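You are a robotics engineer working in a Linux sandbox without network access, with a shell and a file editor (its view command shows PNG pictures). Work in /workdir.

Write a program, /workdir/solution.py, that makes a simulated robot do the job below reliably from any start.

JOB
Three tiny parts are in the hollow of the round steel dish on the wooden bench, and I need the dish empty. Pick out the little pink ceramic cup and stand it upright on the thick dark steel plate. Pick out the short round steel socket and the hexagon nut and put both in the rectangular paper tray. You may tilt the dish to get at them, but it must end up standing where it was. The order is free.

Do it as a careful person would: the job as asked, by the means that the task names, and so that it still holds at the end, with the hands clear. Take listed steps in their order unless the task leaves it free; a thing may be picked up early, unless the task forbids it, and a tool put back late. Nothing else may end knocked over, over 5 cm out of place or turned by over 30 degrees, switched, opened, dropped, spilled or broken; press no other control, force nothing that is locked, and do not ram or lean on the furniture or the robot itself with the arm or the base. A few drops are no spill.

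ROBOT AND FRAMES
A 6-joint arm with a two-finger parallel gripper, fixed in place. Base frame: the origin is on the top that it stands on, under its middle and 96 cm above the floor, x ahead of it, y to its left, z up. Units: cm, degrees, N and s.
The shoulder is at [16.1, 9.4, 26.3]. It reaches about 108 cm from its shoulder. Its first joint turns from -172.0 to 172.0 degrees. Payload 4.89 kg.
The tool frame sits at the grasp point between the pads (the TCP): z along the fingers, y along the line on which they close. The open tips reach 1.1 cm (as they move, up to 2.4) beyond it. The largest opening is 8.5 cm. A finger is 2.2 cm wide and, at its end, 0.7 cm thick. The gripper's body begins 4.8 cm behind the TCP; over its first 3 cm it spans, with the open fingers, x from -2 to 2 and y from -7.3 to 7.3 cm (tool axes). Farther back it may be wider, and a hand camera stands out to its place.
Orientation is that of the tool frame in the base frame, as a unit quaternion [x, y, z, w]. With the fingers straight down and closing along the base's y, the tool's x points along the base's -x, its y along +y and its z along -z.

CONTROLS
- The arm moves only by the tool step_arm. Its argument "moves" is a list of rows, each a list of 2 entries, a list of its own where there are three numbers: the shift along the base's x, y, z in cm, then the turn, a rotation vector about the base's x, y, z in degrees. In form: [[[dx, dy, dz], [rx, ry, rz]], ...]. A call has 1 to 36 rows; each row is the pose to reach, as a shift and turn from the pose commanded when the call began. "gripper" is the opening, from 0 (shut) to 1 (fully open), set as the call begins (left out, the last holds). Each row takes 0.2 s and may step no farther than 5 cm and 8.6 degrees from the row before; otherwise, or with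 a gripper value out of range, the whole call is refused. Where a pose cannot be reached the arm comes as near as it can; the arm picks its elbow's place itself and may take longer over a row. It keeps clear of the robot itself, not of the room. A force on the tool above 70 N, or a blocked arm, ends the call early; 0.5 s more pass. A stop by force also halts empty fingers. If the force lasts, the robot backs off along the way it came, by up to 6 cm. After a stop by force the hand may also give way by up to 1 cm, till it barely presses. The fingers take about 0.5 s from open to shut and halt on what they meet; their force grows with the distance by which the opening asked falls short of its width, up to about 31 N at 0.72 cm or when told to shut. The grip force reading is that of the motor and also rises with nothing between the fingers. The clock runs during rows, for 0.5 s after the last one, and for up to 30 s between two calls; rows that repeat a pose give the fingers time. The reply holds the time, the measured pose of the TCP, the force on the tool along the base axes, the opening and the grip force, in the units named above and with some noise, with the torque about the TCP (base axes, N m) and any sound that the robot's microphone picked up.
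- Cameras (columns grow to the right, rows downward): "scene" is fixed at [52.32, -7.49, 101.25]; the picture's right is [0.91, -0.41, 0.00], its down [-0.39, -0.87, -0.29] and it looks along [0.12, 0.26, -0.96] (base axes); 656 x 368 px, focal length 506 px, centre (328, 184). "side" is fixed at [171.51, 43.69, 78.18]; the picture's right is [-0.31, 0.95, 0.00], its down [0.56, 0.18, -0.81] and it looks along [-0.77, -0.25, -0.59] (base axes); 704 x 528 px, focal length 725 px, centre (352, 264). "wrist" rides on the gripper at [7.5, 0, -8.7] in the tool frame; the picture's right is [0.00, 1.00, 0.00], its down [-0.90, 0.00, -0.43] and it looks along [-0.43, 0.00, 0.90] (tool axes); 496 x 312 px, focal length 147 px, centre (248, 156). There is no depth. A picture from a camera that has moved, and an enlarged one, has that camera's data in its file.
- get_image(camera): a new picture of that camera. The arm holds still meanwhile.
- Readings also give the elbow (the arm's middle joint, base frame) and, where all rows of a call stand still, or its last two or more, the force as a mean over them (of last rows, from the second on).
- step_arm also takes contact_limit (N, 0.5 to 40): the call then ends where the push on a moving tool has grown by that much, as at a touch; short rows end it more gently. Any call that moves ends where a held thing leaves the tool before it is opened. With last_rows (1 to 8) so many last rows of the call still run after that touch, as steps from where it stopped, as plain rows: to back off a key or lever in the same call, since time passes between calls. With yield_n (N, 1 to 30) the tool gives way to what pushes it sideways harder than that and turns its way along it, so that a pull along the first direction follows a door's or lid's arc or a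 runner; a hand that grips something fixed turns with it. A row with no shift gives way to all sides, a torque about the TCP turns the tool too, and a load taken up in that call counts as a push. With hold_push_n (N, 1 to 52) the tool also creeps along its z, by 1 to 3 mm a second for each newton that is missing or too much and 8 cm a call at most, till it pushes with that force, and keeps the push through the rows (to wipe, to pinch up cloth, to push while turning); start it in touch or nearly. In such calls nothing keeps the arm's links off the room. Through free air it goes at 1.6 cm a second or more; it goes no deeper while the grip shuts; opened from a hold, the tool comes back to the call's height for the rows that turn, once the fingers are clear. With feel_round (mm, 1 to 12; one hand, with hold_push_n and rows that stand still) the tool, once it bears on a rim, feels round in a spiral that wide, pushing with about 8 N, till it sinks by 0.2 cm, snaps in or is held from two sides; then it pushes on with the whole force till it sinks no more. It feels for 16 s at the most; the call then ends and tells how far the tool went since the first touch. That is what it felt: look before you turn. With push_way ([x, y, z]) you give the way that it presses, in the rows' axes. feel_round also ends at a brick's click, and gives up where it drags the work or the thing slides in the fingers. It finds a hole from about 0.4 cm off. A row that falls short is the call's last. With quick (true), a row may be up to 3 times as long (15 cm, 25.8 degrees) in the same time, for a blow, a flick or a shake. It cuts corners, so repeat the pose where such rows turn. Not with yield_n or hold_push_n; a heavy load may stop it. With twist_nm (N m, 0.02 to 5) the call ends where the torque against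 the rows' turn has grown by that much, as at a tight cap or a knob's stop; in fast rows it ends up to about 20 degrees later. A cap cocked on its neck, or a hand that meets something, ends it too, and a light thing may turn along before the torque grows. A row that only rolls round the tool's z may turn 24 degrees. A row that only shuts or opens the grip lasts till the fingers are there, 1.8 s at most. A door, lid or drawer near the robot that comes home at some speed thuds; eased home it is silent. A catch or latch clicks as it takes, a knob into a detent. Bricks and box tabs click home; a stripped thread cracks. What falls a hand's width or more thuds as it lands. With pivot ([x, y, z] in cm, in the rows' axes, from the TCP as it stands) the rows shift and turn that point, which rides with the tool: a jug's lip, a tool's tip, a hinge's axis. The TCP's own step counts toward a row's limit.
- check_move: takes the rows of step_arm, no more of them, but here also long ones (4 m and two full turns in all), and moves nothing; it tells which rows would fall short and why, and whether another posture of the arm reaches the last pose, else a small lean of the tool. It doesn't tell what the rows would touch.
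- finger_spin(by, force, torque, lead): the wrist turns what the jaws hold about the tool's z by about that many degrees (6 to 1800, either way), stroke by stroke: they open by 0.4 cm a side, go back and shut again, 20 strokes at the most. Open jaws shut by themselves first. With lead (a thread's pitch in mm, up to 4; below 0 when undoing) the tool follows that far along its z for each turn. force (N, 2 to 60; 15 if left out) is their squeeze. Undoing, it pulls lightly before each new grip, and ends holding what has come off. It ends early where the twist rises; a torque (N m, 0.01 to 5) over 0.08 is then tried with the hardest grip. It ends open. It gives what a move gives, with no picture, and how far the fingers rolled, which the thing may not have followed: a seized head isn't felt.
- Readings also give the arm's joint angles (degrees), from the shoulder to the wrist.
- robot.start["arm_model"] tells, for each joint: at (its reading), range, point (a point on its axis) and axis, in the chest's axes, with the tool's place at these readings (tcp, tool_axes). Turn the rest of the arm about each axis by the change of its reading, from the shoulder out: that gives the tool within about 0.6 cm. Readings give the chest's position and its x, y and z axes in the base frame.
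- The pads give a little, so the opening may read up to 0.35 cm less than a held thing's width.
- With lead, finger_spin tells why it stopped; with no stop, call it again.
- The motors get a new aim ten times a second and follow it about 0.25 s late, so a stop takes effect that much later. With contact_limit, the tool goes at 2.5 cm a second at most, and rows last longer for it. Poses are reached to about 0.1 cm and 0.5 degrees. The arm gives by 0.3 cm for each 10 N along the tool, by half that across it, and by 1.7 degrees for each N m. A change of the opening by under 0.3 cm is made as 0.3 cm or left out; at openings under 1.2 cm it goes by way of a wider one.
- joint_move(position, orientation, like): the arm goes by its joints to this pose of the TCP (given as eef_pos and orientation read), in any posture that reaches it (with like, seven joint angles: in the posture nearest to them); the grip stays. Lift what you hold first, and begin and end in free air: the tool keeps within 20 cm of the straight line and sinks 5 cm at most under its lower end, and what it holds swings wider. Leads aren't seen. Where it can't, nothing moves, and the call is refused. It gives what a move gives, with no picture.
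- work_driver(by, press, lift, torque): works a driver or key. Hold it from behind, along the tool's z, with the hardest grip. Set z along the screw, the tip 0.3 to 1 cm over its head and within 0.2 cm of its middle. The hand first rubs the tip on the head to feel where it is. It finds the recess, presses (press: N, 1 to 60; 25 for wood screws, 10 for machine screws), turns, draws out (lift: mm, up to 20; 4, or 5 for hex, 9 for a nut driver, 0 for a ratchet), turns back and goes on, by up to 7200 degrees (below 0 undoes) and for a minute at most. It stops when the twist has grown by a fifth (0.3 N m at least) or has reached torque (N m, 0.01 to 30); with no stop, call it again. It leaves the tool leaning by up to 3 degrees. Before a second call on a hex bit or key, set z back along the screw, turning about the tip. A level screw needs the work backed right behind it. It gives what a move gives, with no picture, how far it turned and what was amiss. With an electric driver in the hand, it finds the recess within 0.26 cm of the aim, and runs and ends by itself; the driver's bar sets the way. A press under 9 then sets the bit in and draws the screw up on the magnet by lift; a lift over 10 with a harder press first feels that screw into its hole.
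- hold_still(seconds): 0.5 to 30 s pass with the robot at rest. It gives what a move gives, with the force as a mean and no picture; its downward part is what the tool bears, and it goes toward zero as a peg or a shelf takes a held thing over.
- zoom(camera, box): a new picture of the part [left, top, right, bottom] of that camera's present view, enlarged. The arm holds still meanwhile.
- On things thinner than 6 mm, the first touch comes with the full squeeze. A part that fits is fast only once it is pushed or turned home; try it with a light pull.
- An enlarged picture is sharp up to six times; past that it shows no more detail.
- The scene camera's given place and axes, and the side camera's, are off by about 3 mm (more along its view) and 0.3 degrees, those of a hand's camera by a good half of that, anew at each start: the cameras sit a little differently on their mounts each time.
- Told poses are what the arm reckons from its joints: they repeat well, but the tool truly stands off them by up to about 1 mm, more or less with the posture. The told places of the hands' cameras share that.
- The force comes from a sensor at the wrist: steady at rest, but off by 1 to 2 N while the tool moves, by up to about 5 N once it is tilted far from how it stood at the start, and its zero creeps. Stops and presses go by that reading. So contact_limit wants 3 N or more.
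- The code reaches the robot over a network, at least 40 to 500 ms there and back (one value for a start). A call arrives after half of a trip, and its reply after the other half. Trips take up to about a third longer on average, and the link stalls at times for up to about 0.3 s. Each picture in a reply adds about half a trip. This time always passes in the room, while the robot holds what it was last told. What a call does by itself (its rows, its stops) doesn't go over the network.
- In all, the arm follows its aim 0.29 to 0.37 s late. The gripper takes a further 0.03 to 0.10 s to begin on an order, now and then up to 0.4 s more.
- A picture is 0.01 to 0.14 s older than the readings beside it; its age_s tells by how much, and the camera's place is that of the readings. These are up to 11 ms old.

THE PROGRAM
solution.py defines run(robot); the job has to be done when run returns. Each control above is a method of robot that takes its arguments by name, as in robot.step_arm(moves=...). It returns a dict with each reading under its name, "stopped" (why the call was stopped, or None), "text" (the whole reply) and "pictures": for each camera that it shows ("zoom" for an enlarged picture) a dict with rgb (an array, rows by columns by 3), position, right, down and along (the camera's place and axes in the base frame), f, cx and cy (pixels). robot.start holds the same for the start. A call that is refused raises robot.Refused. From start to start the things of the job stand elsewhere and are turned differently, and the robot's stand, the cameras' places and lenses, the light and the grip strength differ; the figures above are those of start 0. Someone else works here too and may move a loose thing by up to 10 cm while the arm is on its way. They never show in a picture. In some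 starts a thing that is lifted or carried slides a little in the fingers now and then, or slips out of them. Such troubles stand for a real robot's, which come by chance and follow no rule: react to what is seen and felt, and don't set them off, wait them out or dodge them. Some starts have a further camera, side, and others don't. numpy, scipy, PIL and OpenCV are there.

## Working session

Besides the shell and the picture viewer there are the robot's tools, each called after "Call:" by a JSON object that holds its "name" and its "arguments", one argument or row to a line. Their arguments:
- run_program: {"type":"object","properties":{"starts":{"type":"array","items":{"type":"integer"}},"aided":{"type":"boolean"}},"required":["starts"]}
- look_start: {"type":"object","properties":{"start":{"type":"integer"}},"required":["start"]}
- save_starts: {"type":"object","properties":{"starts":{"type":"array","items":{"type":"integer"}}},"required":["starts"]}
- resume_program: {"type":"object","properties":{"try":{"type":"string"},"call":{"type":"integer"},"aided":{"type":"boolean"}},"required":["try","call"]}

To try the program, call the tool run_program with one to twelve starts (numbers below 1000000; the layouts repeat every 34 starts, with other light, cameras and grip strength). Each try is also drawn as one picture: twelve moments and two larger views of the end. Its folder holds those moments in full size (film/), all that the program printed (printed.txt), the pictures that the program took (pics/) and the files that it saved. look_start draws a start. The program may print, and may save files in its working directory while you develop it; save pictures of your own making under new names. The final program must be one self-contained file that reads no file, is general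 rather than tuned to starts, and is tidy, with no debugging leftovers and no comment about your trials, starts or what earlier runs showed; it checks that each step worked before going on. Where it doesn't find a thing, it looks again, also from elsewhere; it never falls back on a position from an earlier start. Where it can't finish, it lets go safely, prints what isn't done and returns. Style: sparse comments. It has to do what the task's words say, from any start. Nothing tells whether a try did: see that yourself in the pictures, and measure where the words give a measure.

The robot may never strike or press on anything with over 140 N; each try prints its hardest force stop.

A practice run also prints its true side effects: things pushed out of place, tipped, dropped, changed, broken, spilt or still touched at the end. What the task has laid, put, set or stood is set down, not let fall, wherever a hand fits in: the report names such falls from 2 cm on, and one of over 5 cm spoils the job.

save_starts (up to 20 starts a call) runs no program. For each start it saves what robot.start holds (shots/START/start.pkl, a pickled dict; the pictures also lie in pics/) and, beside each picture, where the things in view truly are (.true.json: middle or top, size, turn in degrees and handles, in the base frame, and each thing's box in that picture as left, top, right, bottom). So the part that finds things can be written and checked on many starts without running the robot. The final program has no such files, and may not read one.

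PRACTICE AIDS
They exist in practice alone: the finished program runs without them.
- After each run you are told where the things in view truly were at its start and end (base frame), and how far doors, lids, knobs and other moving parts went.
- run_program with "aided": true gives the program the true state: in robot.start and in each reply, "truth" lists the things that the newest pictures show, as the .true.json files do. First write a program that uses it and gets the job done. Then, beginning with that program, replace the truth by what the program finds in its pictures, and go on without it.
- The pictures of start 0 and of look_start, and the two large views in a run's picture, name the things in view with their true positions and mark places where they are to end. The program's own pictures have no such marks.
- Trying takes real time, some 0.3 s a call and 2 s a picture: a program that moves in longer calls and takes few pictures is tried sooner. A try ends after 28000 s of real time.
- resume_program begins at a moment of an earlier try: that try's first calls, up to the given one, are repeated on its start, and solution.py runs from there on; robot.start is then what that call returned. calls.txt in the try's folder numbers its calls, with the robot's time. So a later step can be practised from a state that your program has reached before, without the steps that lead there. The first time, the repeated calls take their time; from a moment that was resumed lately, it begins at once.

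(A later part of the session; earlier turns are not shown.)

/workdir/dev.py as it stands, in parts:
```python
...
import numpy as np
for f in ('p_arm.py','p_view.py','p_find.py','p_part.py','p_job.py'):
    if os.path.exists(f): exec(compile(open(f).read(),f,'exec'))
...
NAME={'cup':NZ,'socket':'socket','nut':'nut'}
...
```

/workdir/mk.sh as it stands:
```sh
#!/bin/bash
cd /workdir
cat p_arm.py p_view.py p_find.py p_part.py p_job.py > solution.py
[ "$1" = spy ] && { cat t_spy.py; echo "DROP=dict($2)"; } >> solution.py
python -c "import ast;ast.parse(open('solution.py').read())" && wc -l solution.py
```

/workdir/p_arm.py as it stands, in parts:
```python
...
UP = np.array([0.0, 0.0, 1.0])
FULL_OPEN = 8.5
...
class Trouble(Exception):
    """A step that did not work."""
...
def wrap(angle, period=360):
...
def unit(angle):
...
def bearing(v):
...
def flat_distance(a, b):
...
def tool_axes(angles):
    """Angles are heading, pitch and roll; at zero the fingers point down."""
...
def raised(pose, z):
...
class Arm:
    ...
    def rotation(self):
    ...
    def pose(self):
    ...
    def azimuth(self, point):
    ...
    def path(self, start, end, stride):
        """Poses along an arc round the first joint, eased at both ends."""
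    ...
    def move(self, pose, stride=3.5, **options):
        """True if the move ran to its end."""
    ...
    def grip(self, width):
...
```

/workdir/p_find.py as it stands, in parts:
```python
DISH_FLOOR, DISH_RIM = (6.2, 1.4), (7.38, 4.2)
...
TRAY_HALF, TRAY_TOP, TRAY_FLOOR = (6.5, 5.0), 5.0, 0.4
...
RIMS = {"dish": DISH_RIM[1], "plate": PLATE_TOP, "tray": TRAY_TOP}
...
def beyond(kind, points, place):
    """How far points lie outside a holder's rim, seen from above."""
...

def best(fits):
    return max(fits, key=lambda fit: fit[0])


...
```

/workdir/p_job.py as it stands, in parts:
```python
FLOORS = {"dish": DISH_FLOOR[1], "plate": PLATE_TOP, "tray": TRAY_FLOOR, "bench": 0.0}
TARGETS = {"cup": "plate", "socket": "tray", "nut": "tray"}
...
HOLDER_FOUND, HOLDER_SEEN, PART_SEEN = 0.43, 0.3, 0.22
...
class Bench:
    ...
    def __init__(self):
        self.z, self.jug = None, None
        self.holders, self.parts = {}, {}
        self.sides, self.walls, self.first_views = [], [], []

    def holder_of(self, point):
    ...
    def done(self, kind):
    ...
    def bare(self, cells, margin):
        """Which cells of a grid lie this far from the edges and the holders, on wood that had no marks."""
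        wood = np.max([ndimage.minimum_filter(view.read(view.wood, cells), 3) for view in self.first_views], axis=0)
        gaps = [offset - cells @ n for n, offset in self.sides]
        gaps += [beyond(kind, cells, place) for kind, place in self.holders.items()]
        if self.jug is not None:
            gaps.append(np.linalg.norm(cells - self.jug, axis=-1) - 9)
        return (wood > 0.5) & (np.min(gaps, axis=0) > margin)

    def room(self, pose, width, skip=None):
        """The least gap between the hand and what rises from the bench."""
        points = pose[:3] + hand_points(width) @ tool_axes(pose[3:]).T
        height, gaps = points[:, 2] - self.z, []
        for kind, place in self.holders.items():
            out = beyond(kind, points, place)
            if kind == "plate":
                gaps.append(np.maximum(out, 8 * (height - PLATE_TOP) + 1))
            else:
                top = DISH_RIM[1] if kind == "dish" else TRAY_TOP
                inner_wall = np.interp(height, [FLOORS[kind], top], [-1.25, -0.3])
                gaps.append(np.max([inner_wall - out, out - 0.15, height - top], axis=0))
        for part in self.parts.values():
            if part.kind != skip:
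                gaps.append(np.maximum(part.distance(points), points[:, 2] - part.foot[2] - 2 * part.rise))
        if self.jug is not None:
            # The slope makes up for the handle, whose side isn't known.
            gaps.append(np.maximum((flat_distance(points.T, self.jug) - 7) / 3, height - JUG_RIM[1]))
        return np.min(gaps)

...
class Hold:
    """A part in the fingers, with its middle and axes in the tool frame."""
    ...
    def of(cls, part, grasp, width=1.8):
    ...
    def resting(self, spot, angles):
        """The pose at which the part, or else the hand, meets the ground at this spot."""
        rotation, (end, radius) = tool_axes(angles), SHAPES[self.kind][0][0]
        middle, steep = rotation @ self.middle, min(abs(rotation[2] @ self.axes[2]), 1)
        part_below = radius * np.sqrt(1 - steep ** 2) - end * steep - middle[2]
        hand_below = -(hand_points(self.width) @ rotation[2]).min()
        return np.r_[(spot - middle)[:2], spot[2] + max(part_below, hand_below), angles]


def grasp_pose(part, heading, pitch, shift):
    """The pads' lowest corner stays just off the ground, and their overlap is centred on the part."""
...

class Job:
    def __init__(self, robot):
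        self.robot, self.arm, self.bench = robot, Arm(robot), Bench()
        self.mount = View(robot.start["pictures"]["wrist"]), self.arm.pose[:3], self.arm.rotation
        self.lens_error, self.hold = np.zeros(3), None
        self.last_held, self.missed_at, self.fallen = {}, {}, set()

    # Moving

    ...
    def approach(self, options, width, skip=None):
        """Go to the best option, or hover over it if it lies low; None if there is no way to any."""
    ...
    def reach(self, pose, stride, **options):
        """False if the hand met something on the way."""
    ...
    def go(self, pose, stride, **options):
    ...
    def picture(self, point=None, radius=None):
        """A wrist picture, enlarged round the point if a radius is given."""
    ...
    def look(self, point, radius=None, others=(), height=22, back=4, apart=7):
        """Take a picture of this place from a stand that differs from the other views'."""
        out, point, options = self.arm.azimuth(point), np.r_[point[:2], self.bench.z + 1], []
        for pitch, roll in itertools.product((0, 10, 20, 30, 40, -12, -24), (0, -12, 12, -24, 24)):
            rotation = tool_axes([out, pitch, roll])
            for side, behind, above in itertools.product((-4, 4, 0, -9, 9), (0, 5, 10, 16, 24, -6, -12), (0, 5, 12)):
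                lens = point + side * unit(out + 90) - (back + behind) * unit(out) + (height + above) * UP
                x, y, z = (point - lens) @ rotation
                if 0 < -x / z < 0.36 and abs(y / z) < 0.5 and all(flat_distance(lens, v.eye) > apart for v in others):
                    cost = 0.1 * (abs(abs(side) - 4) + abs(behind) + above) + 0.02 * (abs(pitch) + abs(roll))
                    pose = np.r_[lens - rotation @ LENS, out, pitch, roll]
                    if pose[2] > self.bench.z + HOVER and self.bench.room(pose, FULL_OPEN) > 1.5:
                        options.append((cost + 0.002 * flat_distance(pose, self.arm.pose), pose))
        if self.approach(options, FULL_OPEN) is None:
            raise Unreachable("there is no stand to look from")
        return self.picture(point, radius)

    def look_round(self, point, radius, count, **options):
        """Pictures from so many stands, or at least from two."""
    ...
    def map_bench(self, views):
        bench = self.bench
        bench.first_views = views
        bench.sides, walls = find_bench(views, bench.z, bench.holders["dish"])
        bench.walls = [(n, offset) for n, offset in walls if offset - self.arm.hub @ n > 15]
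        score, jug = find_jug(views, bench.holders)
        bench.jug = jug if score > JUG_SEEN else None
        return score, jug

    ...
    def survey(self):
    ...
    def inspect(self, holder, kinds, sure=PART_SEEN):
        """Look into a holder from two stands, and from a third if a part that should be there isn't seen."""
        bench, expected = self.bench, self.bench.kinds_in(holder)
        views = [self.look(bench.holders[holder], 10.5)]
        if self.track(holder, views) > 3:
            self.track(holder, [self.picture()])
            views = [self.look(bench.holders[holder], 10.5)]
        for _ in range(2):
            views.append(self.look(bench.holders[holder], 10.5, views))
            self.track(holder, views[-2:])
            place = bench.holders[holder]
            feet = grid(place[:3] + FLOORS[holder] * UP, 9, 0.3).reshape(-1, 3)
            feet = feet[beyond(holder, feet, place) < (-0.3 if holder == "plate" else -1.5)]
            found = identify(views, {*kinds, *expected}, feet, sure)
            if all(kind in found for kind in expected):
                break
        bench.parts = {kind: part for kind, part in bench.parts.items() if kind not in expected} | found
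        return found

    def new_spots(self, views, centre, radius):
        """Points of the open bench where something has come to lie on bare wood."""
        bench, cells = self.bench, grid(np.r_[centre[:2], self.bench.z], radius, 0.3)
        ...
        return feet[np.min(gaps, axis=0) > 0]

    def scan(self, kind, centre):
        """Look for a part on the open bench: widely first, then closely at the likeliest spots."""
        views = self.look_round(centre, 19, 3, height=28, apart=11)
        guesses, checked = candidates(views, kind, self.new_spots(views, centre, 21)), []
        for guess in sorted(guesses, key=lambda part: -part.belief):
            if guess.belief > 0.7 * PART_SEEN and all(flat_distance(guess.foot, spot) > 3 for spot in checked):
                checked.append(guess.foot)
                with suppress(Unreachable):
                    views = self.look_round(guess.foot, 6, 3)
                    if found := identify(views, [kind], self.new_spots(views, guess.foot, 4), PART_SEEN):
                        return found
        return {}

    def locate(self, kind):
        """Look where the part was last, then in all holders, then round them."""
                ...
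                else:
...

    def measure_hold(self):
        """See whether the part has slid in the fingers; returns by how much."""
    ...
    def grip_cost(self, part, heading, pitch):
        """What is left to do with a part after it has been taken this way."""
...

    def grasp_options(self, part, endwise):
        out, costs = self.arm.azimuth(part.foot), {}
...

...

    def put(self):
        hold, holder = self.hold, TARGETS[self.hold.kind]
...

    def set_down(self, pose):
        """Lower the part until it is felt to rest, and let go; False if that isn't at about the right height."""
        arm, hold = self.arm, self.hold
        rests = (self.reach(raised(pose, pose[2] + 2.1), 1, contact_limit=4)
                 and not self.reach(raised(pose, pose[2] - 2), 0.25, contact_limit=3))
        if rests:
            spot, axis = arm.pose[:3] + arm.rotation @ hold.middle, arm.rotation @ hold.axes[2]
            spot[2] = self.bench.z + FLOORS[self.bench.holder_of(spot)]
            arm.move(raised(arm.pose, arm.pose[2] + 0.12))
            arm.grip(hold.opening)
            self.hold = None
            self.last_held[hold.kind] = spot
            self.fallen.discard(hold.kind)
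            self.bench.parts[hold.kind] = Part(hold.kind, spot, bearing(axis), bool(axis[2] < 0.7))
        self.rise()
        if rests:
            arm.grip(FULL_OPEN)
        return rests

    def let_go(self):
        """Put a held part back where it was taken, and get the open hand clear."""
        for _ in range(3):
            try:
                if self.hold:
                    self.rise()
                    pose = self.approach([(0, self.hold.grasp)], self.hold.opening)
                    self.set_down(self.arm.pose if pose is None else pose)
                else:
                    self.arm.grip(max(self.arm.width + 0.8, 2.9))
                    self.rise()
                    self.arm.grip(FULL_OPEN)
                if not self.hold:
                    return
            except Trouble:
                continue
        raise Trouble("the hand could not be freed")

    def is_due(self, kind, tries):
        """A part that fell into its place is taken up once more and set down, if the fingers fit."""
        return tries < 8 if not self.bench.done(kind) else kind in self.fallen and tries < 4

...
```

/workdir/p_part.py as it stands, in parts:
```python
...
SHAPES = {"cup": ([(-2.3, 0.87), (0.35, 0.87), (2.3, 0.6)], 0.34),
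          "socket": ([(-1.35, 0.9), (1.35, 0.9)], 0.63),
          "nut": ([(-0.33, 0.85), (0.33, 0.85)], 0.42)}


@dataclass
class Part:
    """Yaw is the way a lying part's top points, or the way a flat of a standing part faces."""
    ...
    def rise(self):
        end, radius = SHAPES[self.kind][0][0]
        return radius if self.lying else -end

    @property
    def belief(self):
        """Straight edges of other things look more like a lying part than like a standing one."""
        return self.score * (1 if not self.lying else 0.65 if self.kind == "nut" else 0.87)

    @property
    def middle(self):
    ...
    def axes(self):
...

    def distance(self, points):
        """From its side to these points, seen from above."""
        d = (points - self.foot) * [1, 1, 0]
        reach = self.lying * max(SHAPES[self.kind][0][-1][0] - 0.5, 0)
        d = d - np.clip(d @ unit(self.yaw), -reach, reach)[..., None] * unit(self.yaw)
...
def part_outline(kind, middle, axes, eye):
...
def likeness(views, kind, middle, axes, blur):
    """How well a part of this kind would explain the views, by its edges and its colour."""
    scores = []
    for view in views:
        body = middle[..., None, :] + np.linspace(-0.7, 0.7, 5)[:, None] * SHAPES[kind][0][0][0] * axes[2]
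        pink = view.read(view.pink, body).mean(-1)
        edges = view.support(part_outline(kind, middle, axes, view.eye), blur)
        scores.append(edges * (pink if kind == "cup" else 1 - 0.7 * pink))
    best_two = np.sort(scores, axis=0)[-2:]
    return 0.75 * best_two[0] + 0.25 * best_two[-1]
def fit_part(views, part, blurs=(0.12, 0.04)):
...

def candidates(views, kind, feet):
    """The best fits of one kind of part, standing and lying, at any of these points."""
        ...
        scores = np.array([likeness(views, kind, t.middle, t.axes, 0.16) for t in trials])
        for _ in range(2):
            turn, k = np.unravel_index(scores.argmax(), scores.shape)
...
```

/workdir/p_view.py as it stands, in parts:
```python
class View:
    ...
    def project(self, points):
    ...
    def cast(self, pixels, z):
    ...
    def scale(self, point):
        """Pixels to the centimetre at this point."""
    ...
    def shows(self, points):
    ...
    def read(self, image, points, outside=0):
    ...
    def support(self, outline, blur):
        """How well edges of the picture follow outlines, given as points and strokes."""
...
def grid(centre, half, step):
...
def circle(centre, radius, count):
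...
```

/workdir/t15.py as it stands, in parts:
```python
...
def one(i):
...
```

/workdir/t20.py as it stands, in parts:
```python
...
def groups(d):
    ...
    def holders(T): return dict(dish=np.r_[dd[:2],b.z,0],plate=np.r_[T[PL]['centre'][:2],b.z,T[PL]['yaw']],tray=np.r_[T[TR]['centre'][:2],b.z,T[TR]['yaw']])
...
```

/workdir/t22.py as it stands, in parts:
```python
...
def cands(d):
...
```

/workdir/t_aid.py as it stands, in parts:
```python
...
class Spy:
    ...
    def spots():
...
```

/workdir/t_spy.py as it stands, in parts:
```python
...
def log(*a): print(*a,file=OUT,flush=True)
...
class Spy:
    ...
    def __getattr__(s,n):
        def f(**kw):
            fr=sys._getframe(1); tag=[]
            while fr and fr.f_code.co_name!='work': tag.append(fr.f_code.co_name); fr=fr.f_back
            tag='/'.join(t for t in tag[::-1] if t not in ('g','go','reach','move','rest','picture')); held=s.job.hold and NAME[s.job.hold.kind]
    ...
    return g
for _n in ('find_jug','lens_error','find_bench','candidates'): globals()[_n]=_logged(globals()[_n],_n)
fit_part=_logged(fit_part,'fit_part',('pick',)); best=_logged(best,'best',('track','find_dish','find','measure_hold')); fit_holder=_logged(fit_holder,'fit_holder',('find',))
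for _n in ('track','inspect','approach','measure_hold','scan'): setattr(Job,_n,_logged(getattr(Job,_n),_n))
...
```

```bash
cd /workdir && cp p_job.py old_job_018.py && cp p_part.py old_part_018.py && python - <<'EOF'
import re
def sub(f,a,b,n=1):
    s=open(f).read(); assert s.count(a)==n,(f,a,s.count(a)); open(f,'w').write(s.replace(a,b))
sub('p_find.py','''def best(fits):''','''def hidden(holders, eye, points, margin):
    """Which points the holders hide from this eye."""
    rays = (eye - points) / (eye - points)[..., 2:]
    gaps = [beyond(kind, points + rays * np.maximum(place[2] + height - points[..., 2:], 0), place)
            for kind, place in holders.items() for height in np.linspace(0, RIMS[kind], 3)]
    return np.min(gaps, axis=0) < margin


def specks(views, holders, cells, margin):
    """Which cells of a grid are in sight, and are not wood in any view that has them in sight."""
    sights = np.array([view.shows(cells) & ~hidden(holders, view.eye, cells, margin) for view in views])
    wood = np.array([ndimage.minimum_filter(view.read(view.wood, cells), 3) > 0.5 for view in views])
    return sights.any(0) & ~(sights & wood).any(0)


def best(fits):''')
sub('p_part.py','''          "nut": ([(-0.33, 0.85), (0.33, 0.85)], 0.42)}
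''','''          "nut": ([(-0.33, 0.85), (0.33, 0.85)], 0.42)}
# Points spread through a part's core: across in cm, along in half lengths.
CORE = 0.55 * np.sqrt((np.arange(30) % 7 + 0.5) / 7)[:, None] * unit(137.5 * np.arange(30))
CORE[:, 2] = np.linspace(-0.7, 0.7, 30)
''')
sub('p_part.py','''[(-1.35, 0.9), (1.35, 0.9)]''','''[(-1.35, 0.88), (1.35, 0.88)]''')
sub('p_part.py','''        """Straight edges of other things look more like a lying part than like a standing one."""
        return self.score * (1 if not self.lying else 0.65 if self.kind == "nut" else 0.87)
''','''        """A nut on its edge shows so little outline that other things easily match it."""
        return self.score * (0.65 if self.lying and self.kind == "nut" else 1)
''')
sub('p_part.py','''    """How well a part of this kind would explain the views, by its edges and its colour."""
    scores = []
    for view in views:
        body = middle[..., None, :] + np.linspace(-0.7, 0.7, 5)[:, None] * SHAPES[kind][0][0][0] * axes[2]
        pink = view.read(view.pink, body).mean(-1)
        edges = view.support(part_outline(kind, middle, axes, view.eye), blur)
        scores.append(edges * (pink if kind == "cup" else 1 - 0.7 * pink))
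''','''    """How well a part of this kind would explain the views, by its edges and by its colour or glints."""
    core, scores = middle[..., None, :] + CORE * [1, 1, half_length(kind)] @ axes, []
    for view in views:
        pink = view.read(view.pink, core).mean(-1)
        glints = np.minimum(view.read(view.tint, core)[..., 0].std(-1) / 0.2, 1)
        edges = view.support(part_outline(kind, middle, axes, view.eye), blur)
        scores.append(edges * (pink if kind == "cup" else glints * (1 - 0.7 * pink)))
''')
sub('p_part.py','''@dataclass
class Part:''','''def half_length(kind):
    return SHAPES[kind][0][-1][0]


def girth_radius(kind):
    return SHAPES[kind][0][0][1]


@dataclass
class Part:''')
sub('p_part.py','''        end, radius = SHAPES[self.kind][0][0]
        return radius if self.lying else -end
''','''        return girth_radius(self.kind) if self.lying else half_length(self.kind)
''')
sub('p_part.py','''max(SHAPES[self.kind][0][-1][0] - 0.5, 0)''','''max(half_length(self.kind) - 0.5, 0)''')
sub('p_part.py','''    def distance(self, points):''','''    def span(self, skew):
        """Its width between fingers that are turned by this much from lying along it."""
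        across, along = abs(unit(skew)[:2])
        return 1.8 * across + 2 * half_length(self.kind) * along

    def distance(self, points):''')
sub('p_part.py','''def candidates(views, kind, feet):''','''def candidates(views, kind, feet, count=2):''')
sub('p_part.py','''        for _ in range(2):''','''        for _ in range(count):''')
J='p_job.py'
sub(J,'''        self.sides, self.walls, self.first_views = [], [], []
''','''        self.sides, self.walls, self.mirages = [], [], []
        self.first_views, self.first_holders = [], {}
''')
sub(J,'''        wood = np.max([ndimage.minimum_filter(view.read(view.wood, cells), 3) for view in self.first_views], axis=0)
''','')
sub(J,'''        return (wood > 0.5) & (np.min(gaps, axis=0) > margin)
''','''        return ~specks(self.first_views, self.first_holders, cells, 1) & (np.min(gaps, axis=0) > margin)

    def new_spots(self, views, centre, radius):
        """Points of the open bench where something has come to lie on bare wood."""
        cells = grid(np.r_[centre[:2], self.z], radius, 0.3)
        feet = cells[self.bare(cells, 0) & specks(views, self.holders, cells + 0.6 * UP, 0.2)]
        gaps = [radius - flat_distance(feet.T, centre)] + [part.distance(feet) - 0.5 for part in self.parts.values()]
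        return feet[np.min(gaps, axis=0) > 0]

    def identify(self, views, kinds, feet, sure):
        """The parts that the views show at any of these points, each place given to its best match."""
        found = {}
        fits = [part for kind in kinds for part in candidates(views, kind, feet)
                if part.belief > sure and all(flat_distance(part.foot, spot) > 0.6 for spot in self.mirages)]
        for part in sorted(fits, key=lambda p: -p.belief):
            if part.kind not in found and all(p.distance(part.foot) > 0.4 for p in found.values()):
                found[part.kind] = part
        return found
''')
sub(J,'''                top = DISH_RIM[1] if kind == "dish" else TRAY_TOP
                inner_wall = np.interp(height, [FLOORS[kind], top], [-1.25, -0.3])
                gaps.append(np.max([inner_wall - out, out - 0.15, height - top], axis=0))
''','''                inner_wall = np.interp(height, [FLOORS[kind], RIMS[kind]], [-1.25, -0.3])
                gaps.append(np.max([inner_wall - out, out - 0.4, height - RIMS[kind]], axis=0))
''')
sub(J,'''        rotation, (end, radius) = tool_axes(angles), SHAPES[self.kind][0][0]
''','''        rotation = tool_axes(angles)
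''')
sub(J,'''radius * np.sqrt(1 - steep ** 2) - end * steep - middle[2]''','''girth_radius(self.kind) * np.sqrt(1 - steep ** 2) + half_length(self.kind) * steep - middle[2]''')
s=open(J).read()
s=re.sub(r'def identify\(views, kinds, feet, sure\):.*?return found\n\n\n','',s,flags=re.S,count=1)
a=s.index('    def new_spots(self, views, centre, radius):',s.index('class Job')); b=s.index('    def locate(self')
s=s[:a]+'''    def scan(self, kind, centre):
        """Look for a part on the open bench: widely first, then closely at the likeliest spots."""
        bench, views = self.bench, self.look_round(centre, 19, 3, height=28, apart=11)
        guesses, checked = candidates(views, kind, bench.new_spots(views, centre, 21), 4), []
        for guess in sorted(guesses, key=lambda part: -part.belief):
            if guess.belief > 0.6 * PART_SEEN and all(flat_distance(guess.foot, spot) > 3 for spot in checked):
                checked.append(guess.foot)
                with suppress(Unreachable):
                    views = self.look_round(guess.foot, 6, 3)
                    if found := bench.identify(views, [kind], bench.new_spots(views, guess.foot, 4), PART_SEEN):
                        return found
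        return {}

'''+s[b:]
a=s.index('    def grasp_options(self'); b=s.index('    def put(self')
s=s[:a]+'''    def grasp_options(self, part, skew):
        out, costs = self.arm.azimuth(part.foot), {}
        if part.lying:
            turns = {skew, 180 - skew, 180 + skew, -skew % 360}
            pitches = (0, 12, -12, 22, -22) + (() if skew else (40, 46, -45, -52, -58))
            shifts = np.arange(-4, 5) * 0.3
        else:
            turns, pitches, shifts = range(0, 360, 10), (0, 8, 16, 24, 31, 37, 42, -8, -16), np.arange(-2, 3) * 0.3
        for turn, pitch in itertools.product(turns, pitches):
            heading, key = part.yaw + turn, (turn * part.lying, pitch)
            if key not in costs:
                costs[key] = self.grip_cost(part, heading, pitch)
            off_flats = abs(wrap(turn - 30, 60)) * (part.kind == "nut" and not part.lying)
            for shift in shifts if costs[key] < np.inf else ():
                cost = costs[key] + 0.002 * abs(wrap(heading - out)) + 0.015 * off_flats + 0.9 * abs(shift)
                yield cost, grasp_pose(part, heading, pitch, shift)

    def pick(self, part):
        arm = self.arm
        for skew, spare in [(0, 1.5), (0, 0.8)] + [(90, 1.0), (18, 0.7), (72, 0.7)] * part.lying:
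            opening = round(part.span(skew) + spare, 1)
            arm.grip(opening)
            grasp = self.approach(self.grasp_options(part, skew), opening, part.kind)
            if grasp is not None:
                break
        else:
            raise Trouble("there is no room for the fingers")
        in_sight = self.close_in(part, grasp)
        arm.grip(0)
        if arm.width < 0.5 and not in_sight:
            self.bench.mirages.append(part.foot)
        if not part.span(90 * (skew > 45)) - 0.5 < arm.width < part.span(skew) + 0.4:
            raise Trouble("the fingers missed it")
        self.hold = Hold.of(part, arm.pose, round(arm.width, 1))
        self.hold.middle[1] = 0
        del self.bench.parts[part.kind]
        self.rise()
        if self.measure_hold() > 1:
            raise Trouble("it slid in the fingers")

    def close_in(self, part, grasp):
        """Lower the fingers round a part while watching it; returns whether it is in sight at the end."""
        # A part that is found again just where it was lost from sight may only be hidden from the hand.
        insist = part.kind in self.lost_at and flat_distance(self.lost_at.pop(part.kind), part.foot) < 0.4
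        for above in (2 * part.rise + 1.5, 0):
            self.go(raised(grasp, grasp[2] + above), 1, contact_limit=4)
            view, across = self.picture(part.middle, 4), self.arm.rotation[:, 1]
            seen = fit_part([view], part)
            shift = np.linalg.norm(view.project(seen.middle) - view.project(part.middle)) / view.scale(part.middle)
            in_sight = seen.score > 0.6 * PART_SEEN and shift < 0.5
            if in_sight and above:
                grasp[:3] += (seen.foot - part.foot) @ across * across
            if not in_sight and not insist:
                self.lost_at[part.kind] = part.foot
                raise Trouble("it is not seen where it was")
        return in_sight

'''+s[b:]
a=s.index('    def set_down(self')
s=s[:a]+'''    def set_down(self, pose):
        """False, with the part still held, if the ground isn't felt at about the height of this pose."""
        if self.reach(raised(pose, pose[2] + 2.1), 1, contact_limit=4):
            self.lower_and_open(pose[2] - 2)
        self.withdraw()
        return not self.hold

    def lower_and_open(self, lowest):
        arm, hold = self.arm, self.hold
        if self.reach(raised(arm.pose, lowest), 0.25, contact_limit=3):
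            return
        spot, axis = arm.pose[:3] + arm.rotation @ hold.middle, arm.rotation @ hold.axes[2]
        spot[2] = self.bench.z + FLOORS[self.bench.holder_of(spot)]
        arm.move(raised(arm.pose, arm.pose[2] + 0.12))
        arm.grip(hold.opening)
        self.hold = None
        self.last_held[hold.kind] = spot
        self.fallen.discard(hold.kind)
        self.bench.parts[hold.kind] = Part(hold.kind, spot, bearing(axis), bool(axis[2] < 0.7))

    def withdraw(self):
        self.rise()
        if not self.hold:
            self.arm.grip(FULL_OPEN)

    def let_go(self):
        """Put a held part back where it was taken, or else where it is, and get the open hand clear."""
        for attempt in range(4):
            with suppress(Trouble, self.robot.Refused):
                if self.hold:
                    self.rise()
                    if attempt < 2:
                        self.approach([(0, self.hold.grasp)], self.hold.opening)
                    self.lower_and_open(self.bench.z)
                elif self.arm.width < FULL_OPEN - 0.5:
                    self.arm.grip(max(self.arm.width + 0.8, 2.9))
                self.withdraw()
                if not self.hold:
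                    return

    # The job

    def is_due(self, kind):
        """A part that fell into its place is taken up once more and set down, if the fingers fit."""
        tries = self.tries[kind]
        return tries < 8 if not self.bench.done(kind) else kind in self.fallen and tries < 4

    def transfer(self, kind):
        part = self.locate(kind)
        if part is None:
            self.tries[kind] += 3
            raise Trouble("it was not found")
        if self.is_due(kind):
            self.pick(part)
            self.put()
            if self.bench.done(kind):
                self.inspect(TARGETS[kind], [kind])

    def check(self):
        """Look into every holder once more."""
        self.inspect("dish", TARGETS, 0.3)
        for holder in ("plate", "tray"):
            self.inspect(holder, [])

    def work(self):
        self.survey()
        while due := [kind for kind in TARGETS if self.is_due(kind)]:
            kind = min(due, key=lambda k: self.tries[k] // 3)
            try:
                self.transfer(kind)
                if not any(map(self.is_due, TARGETS)):
                    self.check()
            except (Trouble, self.robot.Refused) as trouble:
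                print(f"The {kind}: {trouble}.")
                self.let_go()
            self.tries[kind] += 1


def run(robot):
    job = Job(robot)
    try:
        job.work()
    except (Trouble, robot.Refused) as trouble:
        print(f"Stopped: {trouble}.")
    left = [kind for kind in TARGETS if not job.bench.done(kind)]
    print(f"Not in place: {', '.join(left)}." if left else "Done.")
'''
open(J,'w').write(s)
sub(J,'''        self.last_held, self.missed_at, self.fallen = {}, {}, set()
''','''        self.last_held, self.lost_at, self.fallen = {}, {}, set()
        self.tries = dict.fromkeys(TARGETS, 0)
''')
sub(J,'''        bench.first_views = views
''','''        bench.first_views, bench.first_holders = views, dict(bench.holders)
''')
sub(J,'''found = identify(views, {*kinds''','''found = bench.identify(views, {*kinds''')
sub(J,'''                        options.append((cost + 0.002 * flat_distance(pose, self.arm.pose), pose))
''','''                        cost += 2 * hidden(self.bench.holders, lens, circle(point, 1, 6)[0], 0).mean()
                        options.append((cost + 0.002 * flat_distance(pose, self.arm.pose), pose))
''')
EOF
sed -i "s/fit_part=_logged(fit_part,'fit_part',('pick',))/fit_part=_logged(fit_part,'fit_part',('close_in',))/; s/fr.f_code.co_name!='work'/fr.f_code.co_name not in ('work','transfer')/" t_spy.py
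cat > t25.py <<'EOF'
from t22 import *
def job(d):
    o=[];seen=set()
    for where,p,ok,cross,V,d,k in cands(d):
        key=(where,p.kind,p.lying,k,tuple(p.foot.round()))
        if not cross and (ok or p.score>.2) and len(V)>1 and key not in seen:
            seen.add(key); o.append((where,p.kind,p.lying,ok,fit_part(V,p).belief,d,k))
    return o
if __name__=='__main__':
    D=[d for d in sorted(glob.glob('runs/01[178]_*')+glob.glob('runs/012_start[34]4')) if os.path.exists(d+'/log.pkl')]
    o=sum(Pool(2).map(job,D),[]); R=collections.defaultdict(list)
    for x in o: R[x[:4]].append(x[4:])
    for key in sorted(R):
        a=sorted(R[key]); print('' if key[3] else '      ',key,len(a),np.percentile([x[0] for x in a],[0,10,50,90,100]).round(2),a[0 if key[3] else -1][1:])
EOF
time OMP_NUM_THREADS=1 python t25.py
```

```text
 ('bench', 'cup', True, True) 3 [0.48 0.49 0.54 0.57 0.58] ('012_start34', 45)
 ('bench', 'nut', False, True) 1 [0.53 0.53 0.53 0.53 0.53] ('011_start2', 31)
 ('bench', 'socket', False, True) 14 [0.36 0.36 0.43 0.51 0.53] ('018_start103', 57)
       ('bench', 'socket', True, False) 8 [0.08 0.09 0.13 0.18 0.21] ('018_start115', 62)
 ('bench', 'socket', True, True) 15 [0.25 0.27 0.35 0.4  0.42] ('017_start132', 46)
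       ('benchW', 'cup', True, False) 1 [0.57 0.57 0.57 0.57 0.57] ('012_start34', 43)
 ('benchW', 'cup', True, True) 3 [0.57 0.59 0.66 0.67 0.67] ('012_start34', 43)
       ('benchW', 'nut', False, False) 1 [0.21 0.21 0.21 0.21 0.21] ('011_start2', 29)
 ('benchW', 'nut', False, True) 1 [0.57 0.57 0.57 0.57 0.57] ('011_start2', 29)
       ('benchW', 'nut', True, False) 2 [0.13 0.13 0.15 0.17 0.17] ('011_start2', 29)
       ('benchW', 'socket', False, False) 5 [0.04 0.09 0.2  0.21 0.21] ('018_start115', 56)
 ('benchW', 'socket', False, True) 14 [0.25 0.28 0.4  0.52 0.53] ('018_start182', 30)
       ('benchW', 'socket', True, False) 95 [0.03 0.05 0.19 0.27 0.32] ('017_start132', 97)
 ('benchW', 'socket', True, True) 7 [0.22 0.26 0.37 0.43 0.5 ] ('018_start132', 65)
 ('dish', 'cup', False, True) 38 [0.41 0.44 0.48 0.51 0.56] ('011_start4', 5)
 ('dish', 'cup', True, True) 2 [0.52 0.52 0.53 0.53 0.54] ('012_start34', 16)
 ('dish', 'nut', False, True) 143 [0.28 0.34 0.38 0.42 0.52] ('017_start48', 66)
       ('dish', 'nut', True, False) 133 [0.04 0.05 0.13 0.15 0.17] ('017_start125', 17)
 ('dish', 'socket', False, True) 85 [0.26 0.3  0.34 0.36 0.45] ('018_start120', 17)
       ('dish', 'socket', True, False) 6 [0.21 0.21 0.21 0.22 0.23] ('017_start125', 17)
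 ('dish', 'socket', True, True) 1 [0.35 0.35 0.35 0.35 0.35] ('017_start146', 27)
 ('plate', 'cup', False, True) 76 [0.42 0.47 0.52 0.57 0.61] ('017_start125', 15)
       ('plate', 'socket', False, False) 1 [0.22 0.22 0.22 0.22 0.22] ('017_start132', 71)
 ('plate', 'socket', False, True) 7 [0.22 0.23 0.24 0.24 0.25] ('012_start44', 104)
       ('plate', 'socket', True, False) 54 [0.03 0.04 0.09 0.21 0.23] ('018_start115', 80)
       ('tray', 'nut', False, False) 1 [0.13 0.13 0.13 0.13 0.13] ('011_start1', 33)
 ('tray', 'nut', False, True) 49 [0.46 0.51 0.54 0.57 0.61] ('018_start214', 42)
       ('tray', 'nut', True, False) 47 [0.02 0.03 0.05 0.11 0.19] ('017_start125', 36)
       ('tray', 'socket', False, False) 1 [0.16 0.16 0.16 0.16 0.16] ('011_start32', 23)
 ('tray', 'socket', False, True) 42 [0.35 0.37 0.44 0.5  0.53] ('018_start120', 31)
       ('tray', 'socket', True, False) 13 [0.05 0.06 0.2  0.35 0.39] ('017_start125', 36)
 ('tray', 'socket', True, True) 18 [0.21 0.3  0.36 0.43 0.44] ('017_start199', 31)
real	1m0.451s
user	1m44.922s
sys	0m4.245s
```

```bash
cd /workdir && python - <<'EOF'
def sub(f,a,b,n=1):
    s=open(f).read(); assert s.count(a)==n,(f,a,s.count(a)); open(f,'w').write(s.replace(a,b))
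sub('p_part.py','''    """How well a part of this kind would explain the views, by its edges and by its colour or glints."""
''','''    """How well a part of this kind would explain the views: by edges, colour and the glints on lying steel."""
''')
sub('p_part.py','''        glints = np.minimum(view.read(view.tint, core)[..., 0].std(-1) / 0.2, 1)
''','''        glints = np.minimum(view.read(view.tint, core)[..., 0].std(-1) / 0.2, 1) if abs(axes[2, 2]) < 0.3 else 1
''')
EOF
OMP_NUM_THREADS=1 python t25.py | grep -v cup
cat > t26.py <<'EOF'
from t20 import *
def job(d):
    try: b,G,H,L=groups(d)
    except Exception as e: return [f'{d} {e!r}']
    b.first_holders=dict(b.holders); o=[]; k=0
    E=[e for g in G for e in g]
    for n in range(len(E)-2):
        g=E[n:n+3]
        if all(e['view'].f<330 for e in g) and (n==0 or E[n-1]['view'].f>330 or k>=2):
            k=0; V=[e['view'] for e in g]; T=g[-1]['truth']; b.holders=H(T)
            for kind in NAME:
                c=np.array(T[NAME[kind]]['centre']); ctr=np.mean([v.cast(v.size/2,b.z) for v in V],0)
                if b.holder_of(c)=='bench' and c[2]>b.z and flat_distance(c,ctr)<19:
                    t=time.process_time(); F=b.new_spots(V,ctr,21); C=sorted(candidates(V,kind,F,4),key=lambda p:-p.belief)
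                    o.append(f"{d[5:]} {kind} feet {len(F)} {time.process_time()-t:.1f}s "+' '.join(f"{'*' if flat_distance(p.foot,c)<1.5 else ''}{p.belief:.2f}" for p in C))
        else: k+=1
    return o
if __name__=='__main__':
    D=[d for d in sorted(glob.glob('runs/01[178]_*')) if '> scan' in open(d+'/trace.txt').read()]
    for o in Pool(2).map(job,D):
        for l in o[:3]: print(l)
EOF
OMP_NUM_THREADS=1 python t26.py
```

```text
 ('bench', 'nut', False, True) 1 [0.53 0.53 0.53 0.53 0.53] ('011_start2', 31)
 ('bench', 'socket', False, True) 14 [0.36 0.36 0.43 0.52 0.53] ('018_start103', 57)
       ('bench', 'socket', True, False) 8 [0.08 0.09 0.13 0.18 0.21] ('018_start115', 62)
 ('bench', 'socket', True, True) 15 [0.25 0.27 0.35 0.4  0.42] ('017_start132', 46)
       ('benchW', 'nut', False, False) 1 [0.4 0.4 0.4 0.4 0.4] ('011_start2', 29)
 ('benchW', 'nut', False, True) 1 [0.57 0.57 0.57 0.57 0.57] ('011_start2', 29)
       ('benchW', 'nut', True, False) 2 [0.13 0.13 0.15 0.17 0.17] ('011_start2', 29)
       ('benchW', 'socket', False, False) 5 [0.21 0.22 0.25 0.27 0.28] ('018_start115', 56)
 ('benchW', 'socket', False, True) 14 [0.32 0.41 0.5  0.55 0.58] ('018_start182', 30)
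       ('benchW', 'socket', True, False) 95 [0.03 0.05 0.19 0.27 0.32] ('017_start132', 97)
 ('benchW', 'socket', True, True) 7 [0.22 0.26 0.37 0.43 0.5 ] ('018_start132', 65)
 ('dish', 'nut', False, True) 143 [0.36 0.39 0.42 0.46 0.52] ('012_start34', 16)
       ('dish', 'nut', True, False) 133 [0.04 0.05 0.13 0.15 0.17] ('017_start125', 17)
 ('dish', 'socket', False, True) 85 [0.29 0.3  0.34 0.37 0.45] ('018_start106', 17)
       ('dish', 'socket', True, False) 6 [0.21 0.21 0.21 0.22 0.23] ('017_start125', 17)
 ('dish', 'socket', True, True) 1 [0.35 0.35 0.35 0.35 0.35] ('017_start146', 27)
       ('plate', 'socket', False, False) 1 [0.22 0.22 0.22 0.22 0.22] ('017_start132', 71)
 ('plate', 'socket', False, True) 7 [0.42 0.42 0.43 0.44 0.45] ('012_start44', 111)
       ('plate', 'socket', True, False) 54 [0.03 0.04 0.09 0.21 0.23] ('018_start115', 80)
       ('tray', 'nut', False, False) 1 [0.24 0.24 0.24 0.24 0.24] ('011_start1', 33)
 ('tray', 'nut', False, True) 49 [0.46 0.51 0.54 0.57 0.61] ('018_start214', 42)
       ('tray', 'nut', True, False) 47 [0.02 0.03 0.05 0.11 0.19] ('017_start125', 36)
       ('tray', 'socket', False, False) 1 [0.2 0.2 0.2 0.2 0.2] ('011_start32', 23)
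 ('tray', 'socket', False, True) 42 [0.38 0.4  0.46 0.5  0.53] ('018_start120', 38)
       ('tray', 'socket', True, False) 13 [0.05 0.06 0.2  0.35 0.39] ('017_start125', 36)
 ('tray', 'socket', True, True) 18 [0.21 0.3  0.36 0.43 0.44] ('017_start199', 31)
018_start103 socket feet 195 2.0s *0.36 *0.19 0.17 *0.15 0.11 *0.09 0.08 0.07
018_start103 socket feet 201 1.6s *0.39 *0.23 *0.17 0.11 0.11 0.10 0.09 0.08
018_start103 socket feet 168 1.3s *0.49 *0.19 0.14 0.13 0.11 0.11 0.09 0.07
018_start104 socket feet 297 1.4s *0.37 0.21 0.19 0.18 *0.17 0.17 0.16 *0.15
018_start104 socket feet 222 1.3s 0.29 *0.28 0.19 0.19 0.15 *0.15 0.12 0.09
018_start106 socket feet 115 1.4s *0.55 *0.18 0.14 0.14 0.14 0.09 0.07 0.06
018_start108 socket feet 185 1.5s *0.53 *0.23 0.20 0.18 0.16 0.15 0.13 0.07
018_start111 socket feet 44 1.6s *0.50 *0.22 0.09 *0.08 0.08 0.06 0.03 0.02
018_start115 socket feet 167 2.0s *0.17 0.16 0.16 0.12 0.07 0.07 0.05 0.05
018_start115 socket feet 184 2.2s 0.29 0.17 *0.17 0.16 0.16 *0.12 0.10 0.07
018_start126 socket feet 279 1.7s *0.58 0.20 *0.18 0.13 0.09 0.09 0.08 0.07
018_start132 socket feet 487 1.6s 0.23 *0.17 0.16 0.16 0.15 0.15 0.12 0.11
018_start132 socket feet 473 1.6s 0.27 0.23 0.18 0.16 0.09 0.08 *0.08 0.08
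018_start132 socket feet 416 1.5s 0.25 0.21 *0.19 0.17 *0.17 0.17 0.16 *0.13
018_start182 socket feet 255 1.5s *0.32 0.19 0.17 *0.17 0.10 0.10 0.10 0.09
018_start182 socket feet 286 1.3s *0.52 *0.27 0.21 *0.19 0.17 0.12 *0.12 0.08
018_start182 socket feet 283 1.4s *0.50 0.29 *0.28 0.20 *0.18 0.17 0.12 0.10
018_start184 socket feet 288 1.8s 0.31 *0.31 0.22 0.20 0.18 0.17 *0.17 0.13
018_start214 socket feet 224 1.6s *0.53 *0.21 0.20 0.18 0.15 0.11 0.09 0.08
```

```bash
cd /workdir && cat > t27.py <<'EOF'
from t20 import *
def job(d):
    try: b,G,H,L=groups(d)
    except Exception as e: return []
    b.first_holders=dict(b.holders); o=[]; k=0
    E=[e for g in G for e in g]
    for n in range(len(E)-2):
        g=E[n:n+3]
        if all(e['view'].f<330 for e in g) and (n==0 or E[n-1]['view'].f>330 or k>=2):
            k=0; V=[e['view'] for e in g]; T=g[-1]['truth']; b.holders=H(T)
            P=[np.array(T[NAME[kind]]['centre']) for kind in NAME]; ctr=np.mean([v.cast(v.size/2,b.z) for v in V],0)
            if max(flat_distance(v.cast(v.size/2,b.z),ctr) for v in V)>8: continue
            P=[c for c in P if b.holder_of(c)=='bench' and c[2]>b.z and flat_distance(c,ctr)<19]; s=f'{d[5:]} n={len(P)}'
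            cells=grid(np.r_[ctr[:2],b.z],21,.3); bare=b.bare(cells,0)&(np.linalg.norm(cells-ctr,axis=-1)<21)
            for m in (.4,.7):
                lab,cnt=ndimage.label(bare&specks(V,b.holders,cells+.6*UP,m),np.ones((3,3)))
                B=sorted(((int((lab==j).sum()),cells[lab==j].mean(0)) for j in range(1,cnt+1)),key=lambda x:-x[0])
                s+=f' | '+' '.join(f"{'*' if any(flat_distance(c,p)<2 for c in P) else ''}{a}" for a,p in B[:6])
            o.append(s)
        else: k+=1
    return o
if __name__=='__main__':
    D=[d for d in sorted(glob.glob('runs/01[1278]_*')) if '> scan' in open(d+'/trace.txt').read()]
    for o in Pool(2).map(job,D):
        for l in o[:4]: print(l)
EOF
OMP_NUM_THREADS=1 python t27.py
```

```text
012_start34 n=0 | 101 33 19 19 16 13 | 101 31 19 19 13 12
012_start39 n=0 | 77 50 18 16 15 4 | 77 50 18 16 15 1
012_start46 n=0 | 30 16 13 12 12 10 | 29 16 12 12 10 9
018_start103 n=1 | *65 43 14 14 12 10 | *65 43 14 14 12 10
018_start103 n=1 | *73 71 8 1 1 1 | *73 70 8
018_start103 n=1 | 62 *24 13 1 | 62 *24 13
018_start104 n=1 | 142 *75 18 13 12 11 | 142 *75 18 15 12 12
018_start104 n=1 | *70 45 16 14 12 11 | *70 42 14 12 11 10
018_start106 n=1 | *37 30 18 4 4 | *35 30 18 4 4
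018_start108 n=1 | *32 27 26 24 21 18 | *32 27 26 24 21 18
018_start111 n=1 | *33 6 6 | *33 6 5
018_start115 n=1 | *50 41 20 11 6 6 | *42 41 20 11 6 6
018_start115 n=1 | *49 39 21 11 9 9 | *40 39 21 11 9 9
018_start115 n=0 | 126 19 19 18 16 2 | 126 19 19 18 16
018_start115 n=0 | 36 29 19 9 9 7 | 35 29 19 9 8 6
018_start126 n=1 | 133 73 35 *14 3 3 | 128 73 31 *14 3 3
018_start132 n=1 | 242 66 *52 51 16 12 | 242 52 51 *45 16 14
018_start132 n=1 | 186 78 *53 53 41 14 | 186 81 53 *46 20 14
018_start132 n=1 | 259 *27 26 23 12 11 | 259 23 *19 12 11 7
018_start132 n=1 | 193 59 56 *51 14 9 | 193 56 *46 43 14 14
018_start182 n=1 | 129 *65 1 *1 | 129 *52
018_start182 n=1 | 127 *54 7 3 2 1 | 127 *50 7
018_start182 n=1 | 127 *54 7 2 2 1 | 127 *50 7
018_start182 n=1 | 127 *73 11 1 1 | 127 *62 11
018_start184 n=1 | 88 *69 27 22 22 20 | 86 *69 27 22 22 20
018_start214 n=1 | *32 22 16 16 16 16 | *32 16 16 16 16 16
```

```bash
cd /workdir && cat > t28.py <<'EOF'
from t20 import *
def job(d):
    b,G,H,L=groups(d); b.first_holders=dict(b.holders)
    E=[e for g in G for e in g]; g=E[:3]
    V=[e['view'] for e in g]; T=g[-1]['truth']; b.holders=H(T); ctr=np.mean([v.cast(v.size/2,b.z) for v in V],0)
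    cells=grid(np.r_[ctr[:2],b.z],21,.3); bare=b.bare(cells,0)&(np.linalg.norm(cells-ctr,axis=-1)<21)
    m=bare&specks(V,b.holders,cells+.6*UP,.5)
    ims=[np.ascontiguousarray(v.read(v.rgb,cells+.6*UP)[...,::-1]).astype(np.uint8) for v in V[:2]]
    ims[1][m]=(0,0,255); ims[1][~bare]//=2
    return np.vstack(ims)
if __name__=='__main__':
    o=Pool(2).map(job,['runs/018_start%d'%i for i in (132,182,126,104,108)])
    cv2.imwrite('tmp/a.png',cv2.resize(np.hstack(o),None,fx=2.2,fy=2.2,interpolation=cv2.INTER_NEAREST))
EOF
OMP_NUM_THREADS=1 python t28.py
```

```text
(no output)
```

View /workdir/tmp/a.png

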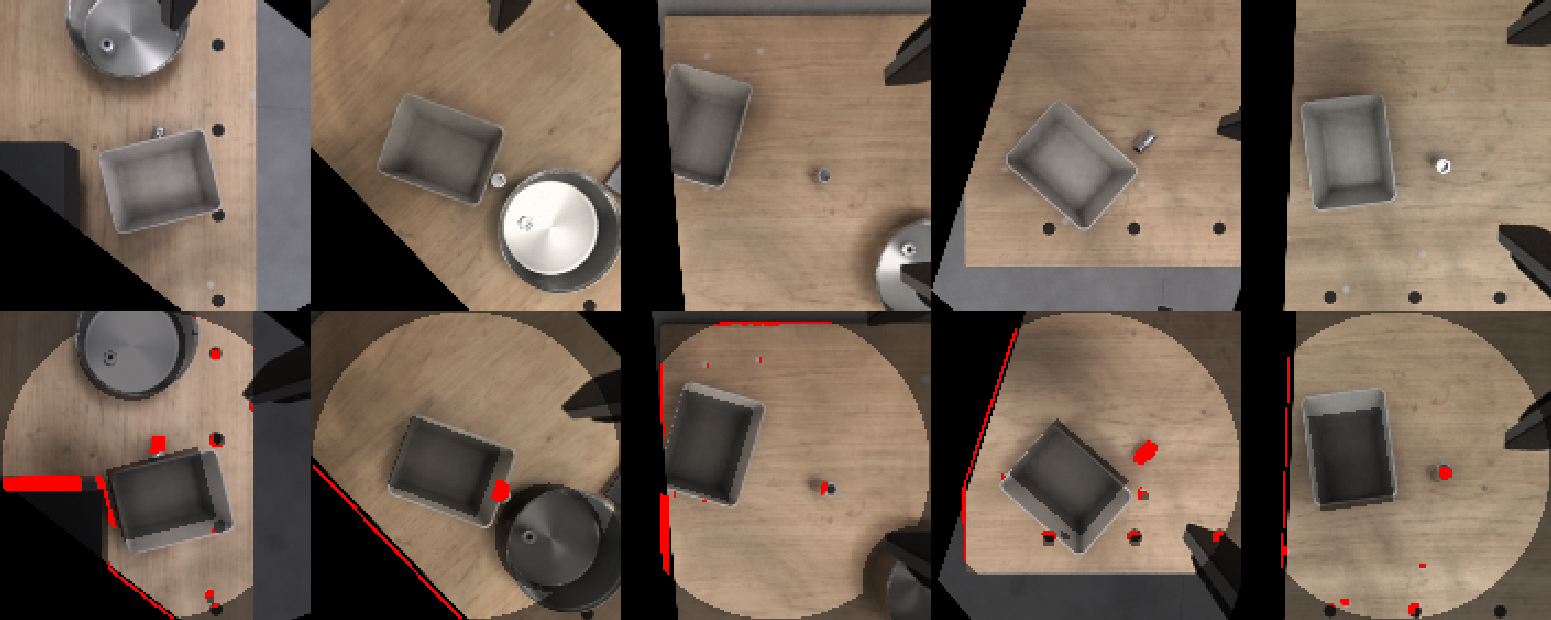

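```bash
cd /workdir && python - <<'EOF'
def sub(f,a,b,n=1):
    s=open(f).read(); assert s.count(a)==n,(f,a,s.count(a)); open(f,'w').write(s.replace(a,b))
J='p_job.py'
sub('p_find.py','view.read(view.wood, cells), 3) > 0.5 for view in views])','view.read(view.wood, cells, 1), 3) > 0.5 for view in views])')
sub('p_part.py','''def candidates(views, kind, feet, count=2):''','''def candidates(views, kind, feet):''')
sub('p_part.py','''        for _ in range(count):''','''        for _ in range(2):''')
s=open(J).read()
a=s.index('        return ~specks(self.first_views'); b=s.index('    def identify(self')
s=s[:a]+'''        marks = ndimage.binary_dilation(specks(self.first_views, self.first_holders, cells, 1), iterations=3)
        return ~marks & (np.min(gaps, axis=0) > margin)

    def new_spots(self, views, centre, radius):
        """Where small things have come to lie on bare wood, nearest first."""
        cells = grid(np.r_[centre[:2], self.z], radius, 0.3)
        labels, count = ndimage.label(self.bare(cells, 0.5) & specks(views, self.holders, cells + 0.6 * UP, 0.5))
        blobs = [cells[labels == k + 1] for k in range(count)]
        spots = [blob.mean(0) for blob in blobs if len(blob) >= 5 and np.ptp(blob, axis=0).max() < 7]
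        return sorted(spots, key=lambda spot: flat_distance(spot, centre))

'''+s[b:]
a=s.index('    def scan(self'); b=s.index('    def locate(self')
s=s[:a]+'''    def scan(self, kind, centre):
        """Look for a part on the open bench: widely first, then closely at whatever is new."""
        bench, views = self.bench, self.look_round(centre, 19, 3, height=28, apart=11)
        for spot in bench.new_spots(views, centre, 21)[:5]:
            feet = grid(spot, 2.7, 0.3).reshape(-1, 3)
            gaps = [beyond(holder, feet, place) for holder, place in bench.holders.items()]
            feet = feet[np.min(gaps + [part.distance(feet) - 0.5 for part in bench.parts.values()], axis=0) > 0]
            with suppress(Unreachable):
                if found := bench.identify(self.look_round(spot, 6, 3), [kind], feet, PART_SEEN):
                    return found
        return {}

'''+s[b:]
open(J,'w').write(s)
s=open('t27.py').read()
a=s.index("            cells=grid"); b=s.index("            o.append(s)")
s=s[:a]+'''            s+=' | '+' '.join(f"{'*' if any(flat_distance(c,p)<2 for c in P) else ''}{flat_distance(p,ctr):.0f}" for p in b.new_spots(V,ctr,21))\n'''+s[b:]
open('t27.py','w').write(s)
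EOF
OMP_NUM_THREADS=1 python t27.py
```

```text
012_start34 n=0 | 27
012_start39 n=0 | 17
012_start46 n=0 | 21 26
018_start103 n=1 | *6 21
018_start103 n=1 | *4 20
018_start103 n=1 | *3 20
018_start104 n=1 | *8
018_start104 n=1 | *1
018_start106 n=1 | *5
018_start108 n=1 | *7 14 19 20 22
018_start111 n=1 | *6 13 19
018_start115 n=1 | *8 14 17 18 19 20 22 28
018_start115 n=1 | *8 15 15 16 19 19 19 21 28
018_start115 n=0 | 13 18 21
018_start115 n=0 | 9 15
018_start126 n=1 | *7 24
018_start132 n=1 | *3 8 17 21
018_start132 n=1 | *1 18 22
018_start132 n=1 | *7 16
018_start132 n=1 | *1 9
018_start182 n=1 | *6 28
018_start182 n=1 | *1 22
018_start182 n=1 | *1 22
018_start182 n=1 | *0 22 26
018_start184 n=1 | *7 7 8 20 21
018_start214 n=1 | *6 13
```

```bash
cd /workdir && sed -i "s/for _n in ('find_jug','lens_error','find_bench','candidates')/Bench.new_spots=_logged(Bench.new_spots,'new_spots')\nfor _n in ('find_jug','lens_error','find_bench','candidates')/" t_spy.py && ./mk.sh spy "socket=1,nut=1"
```

```text
1226 solution.py
```

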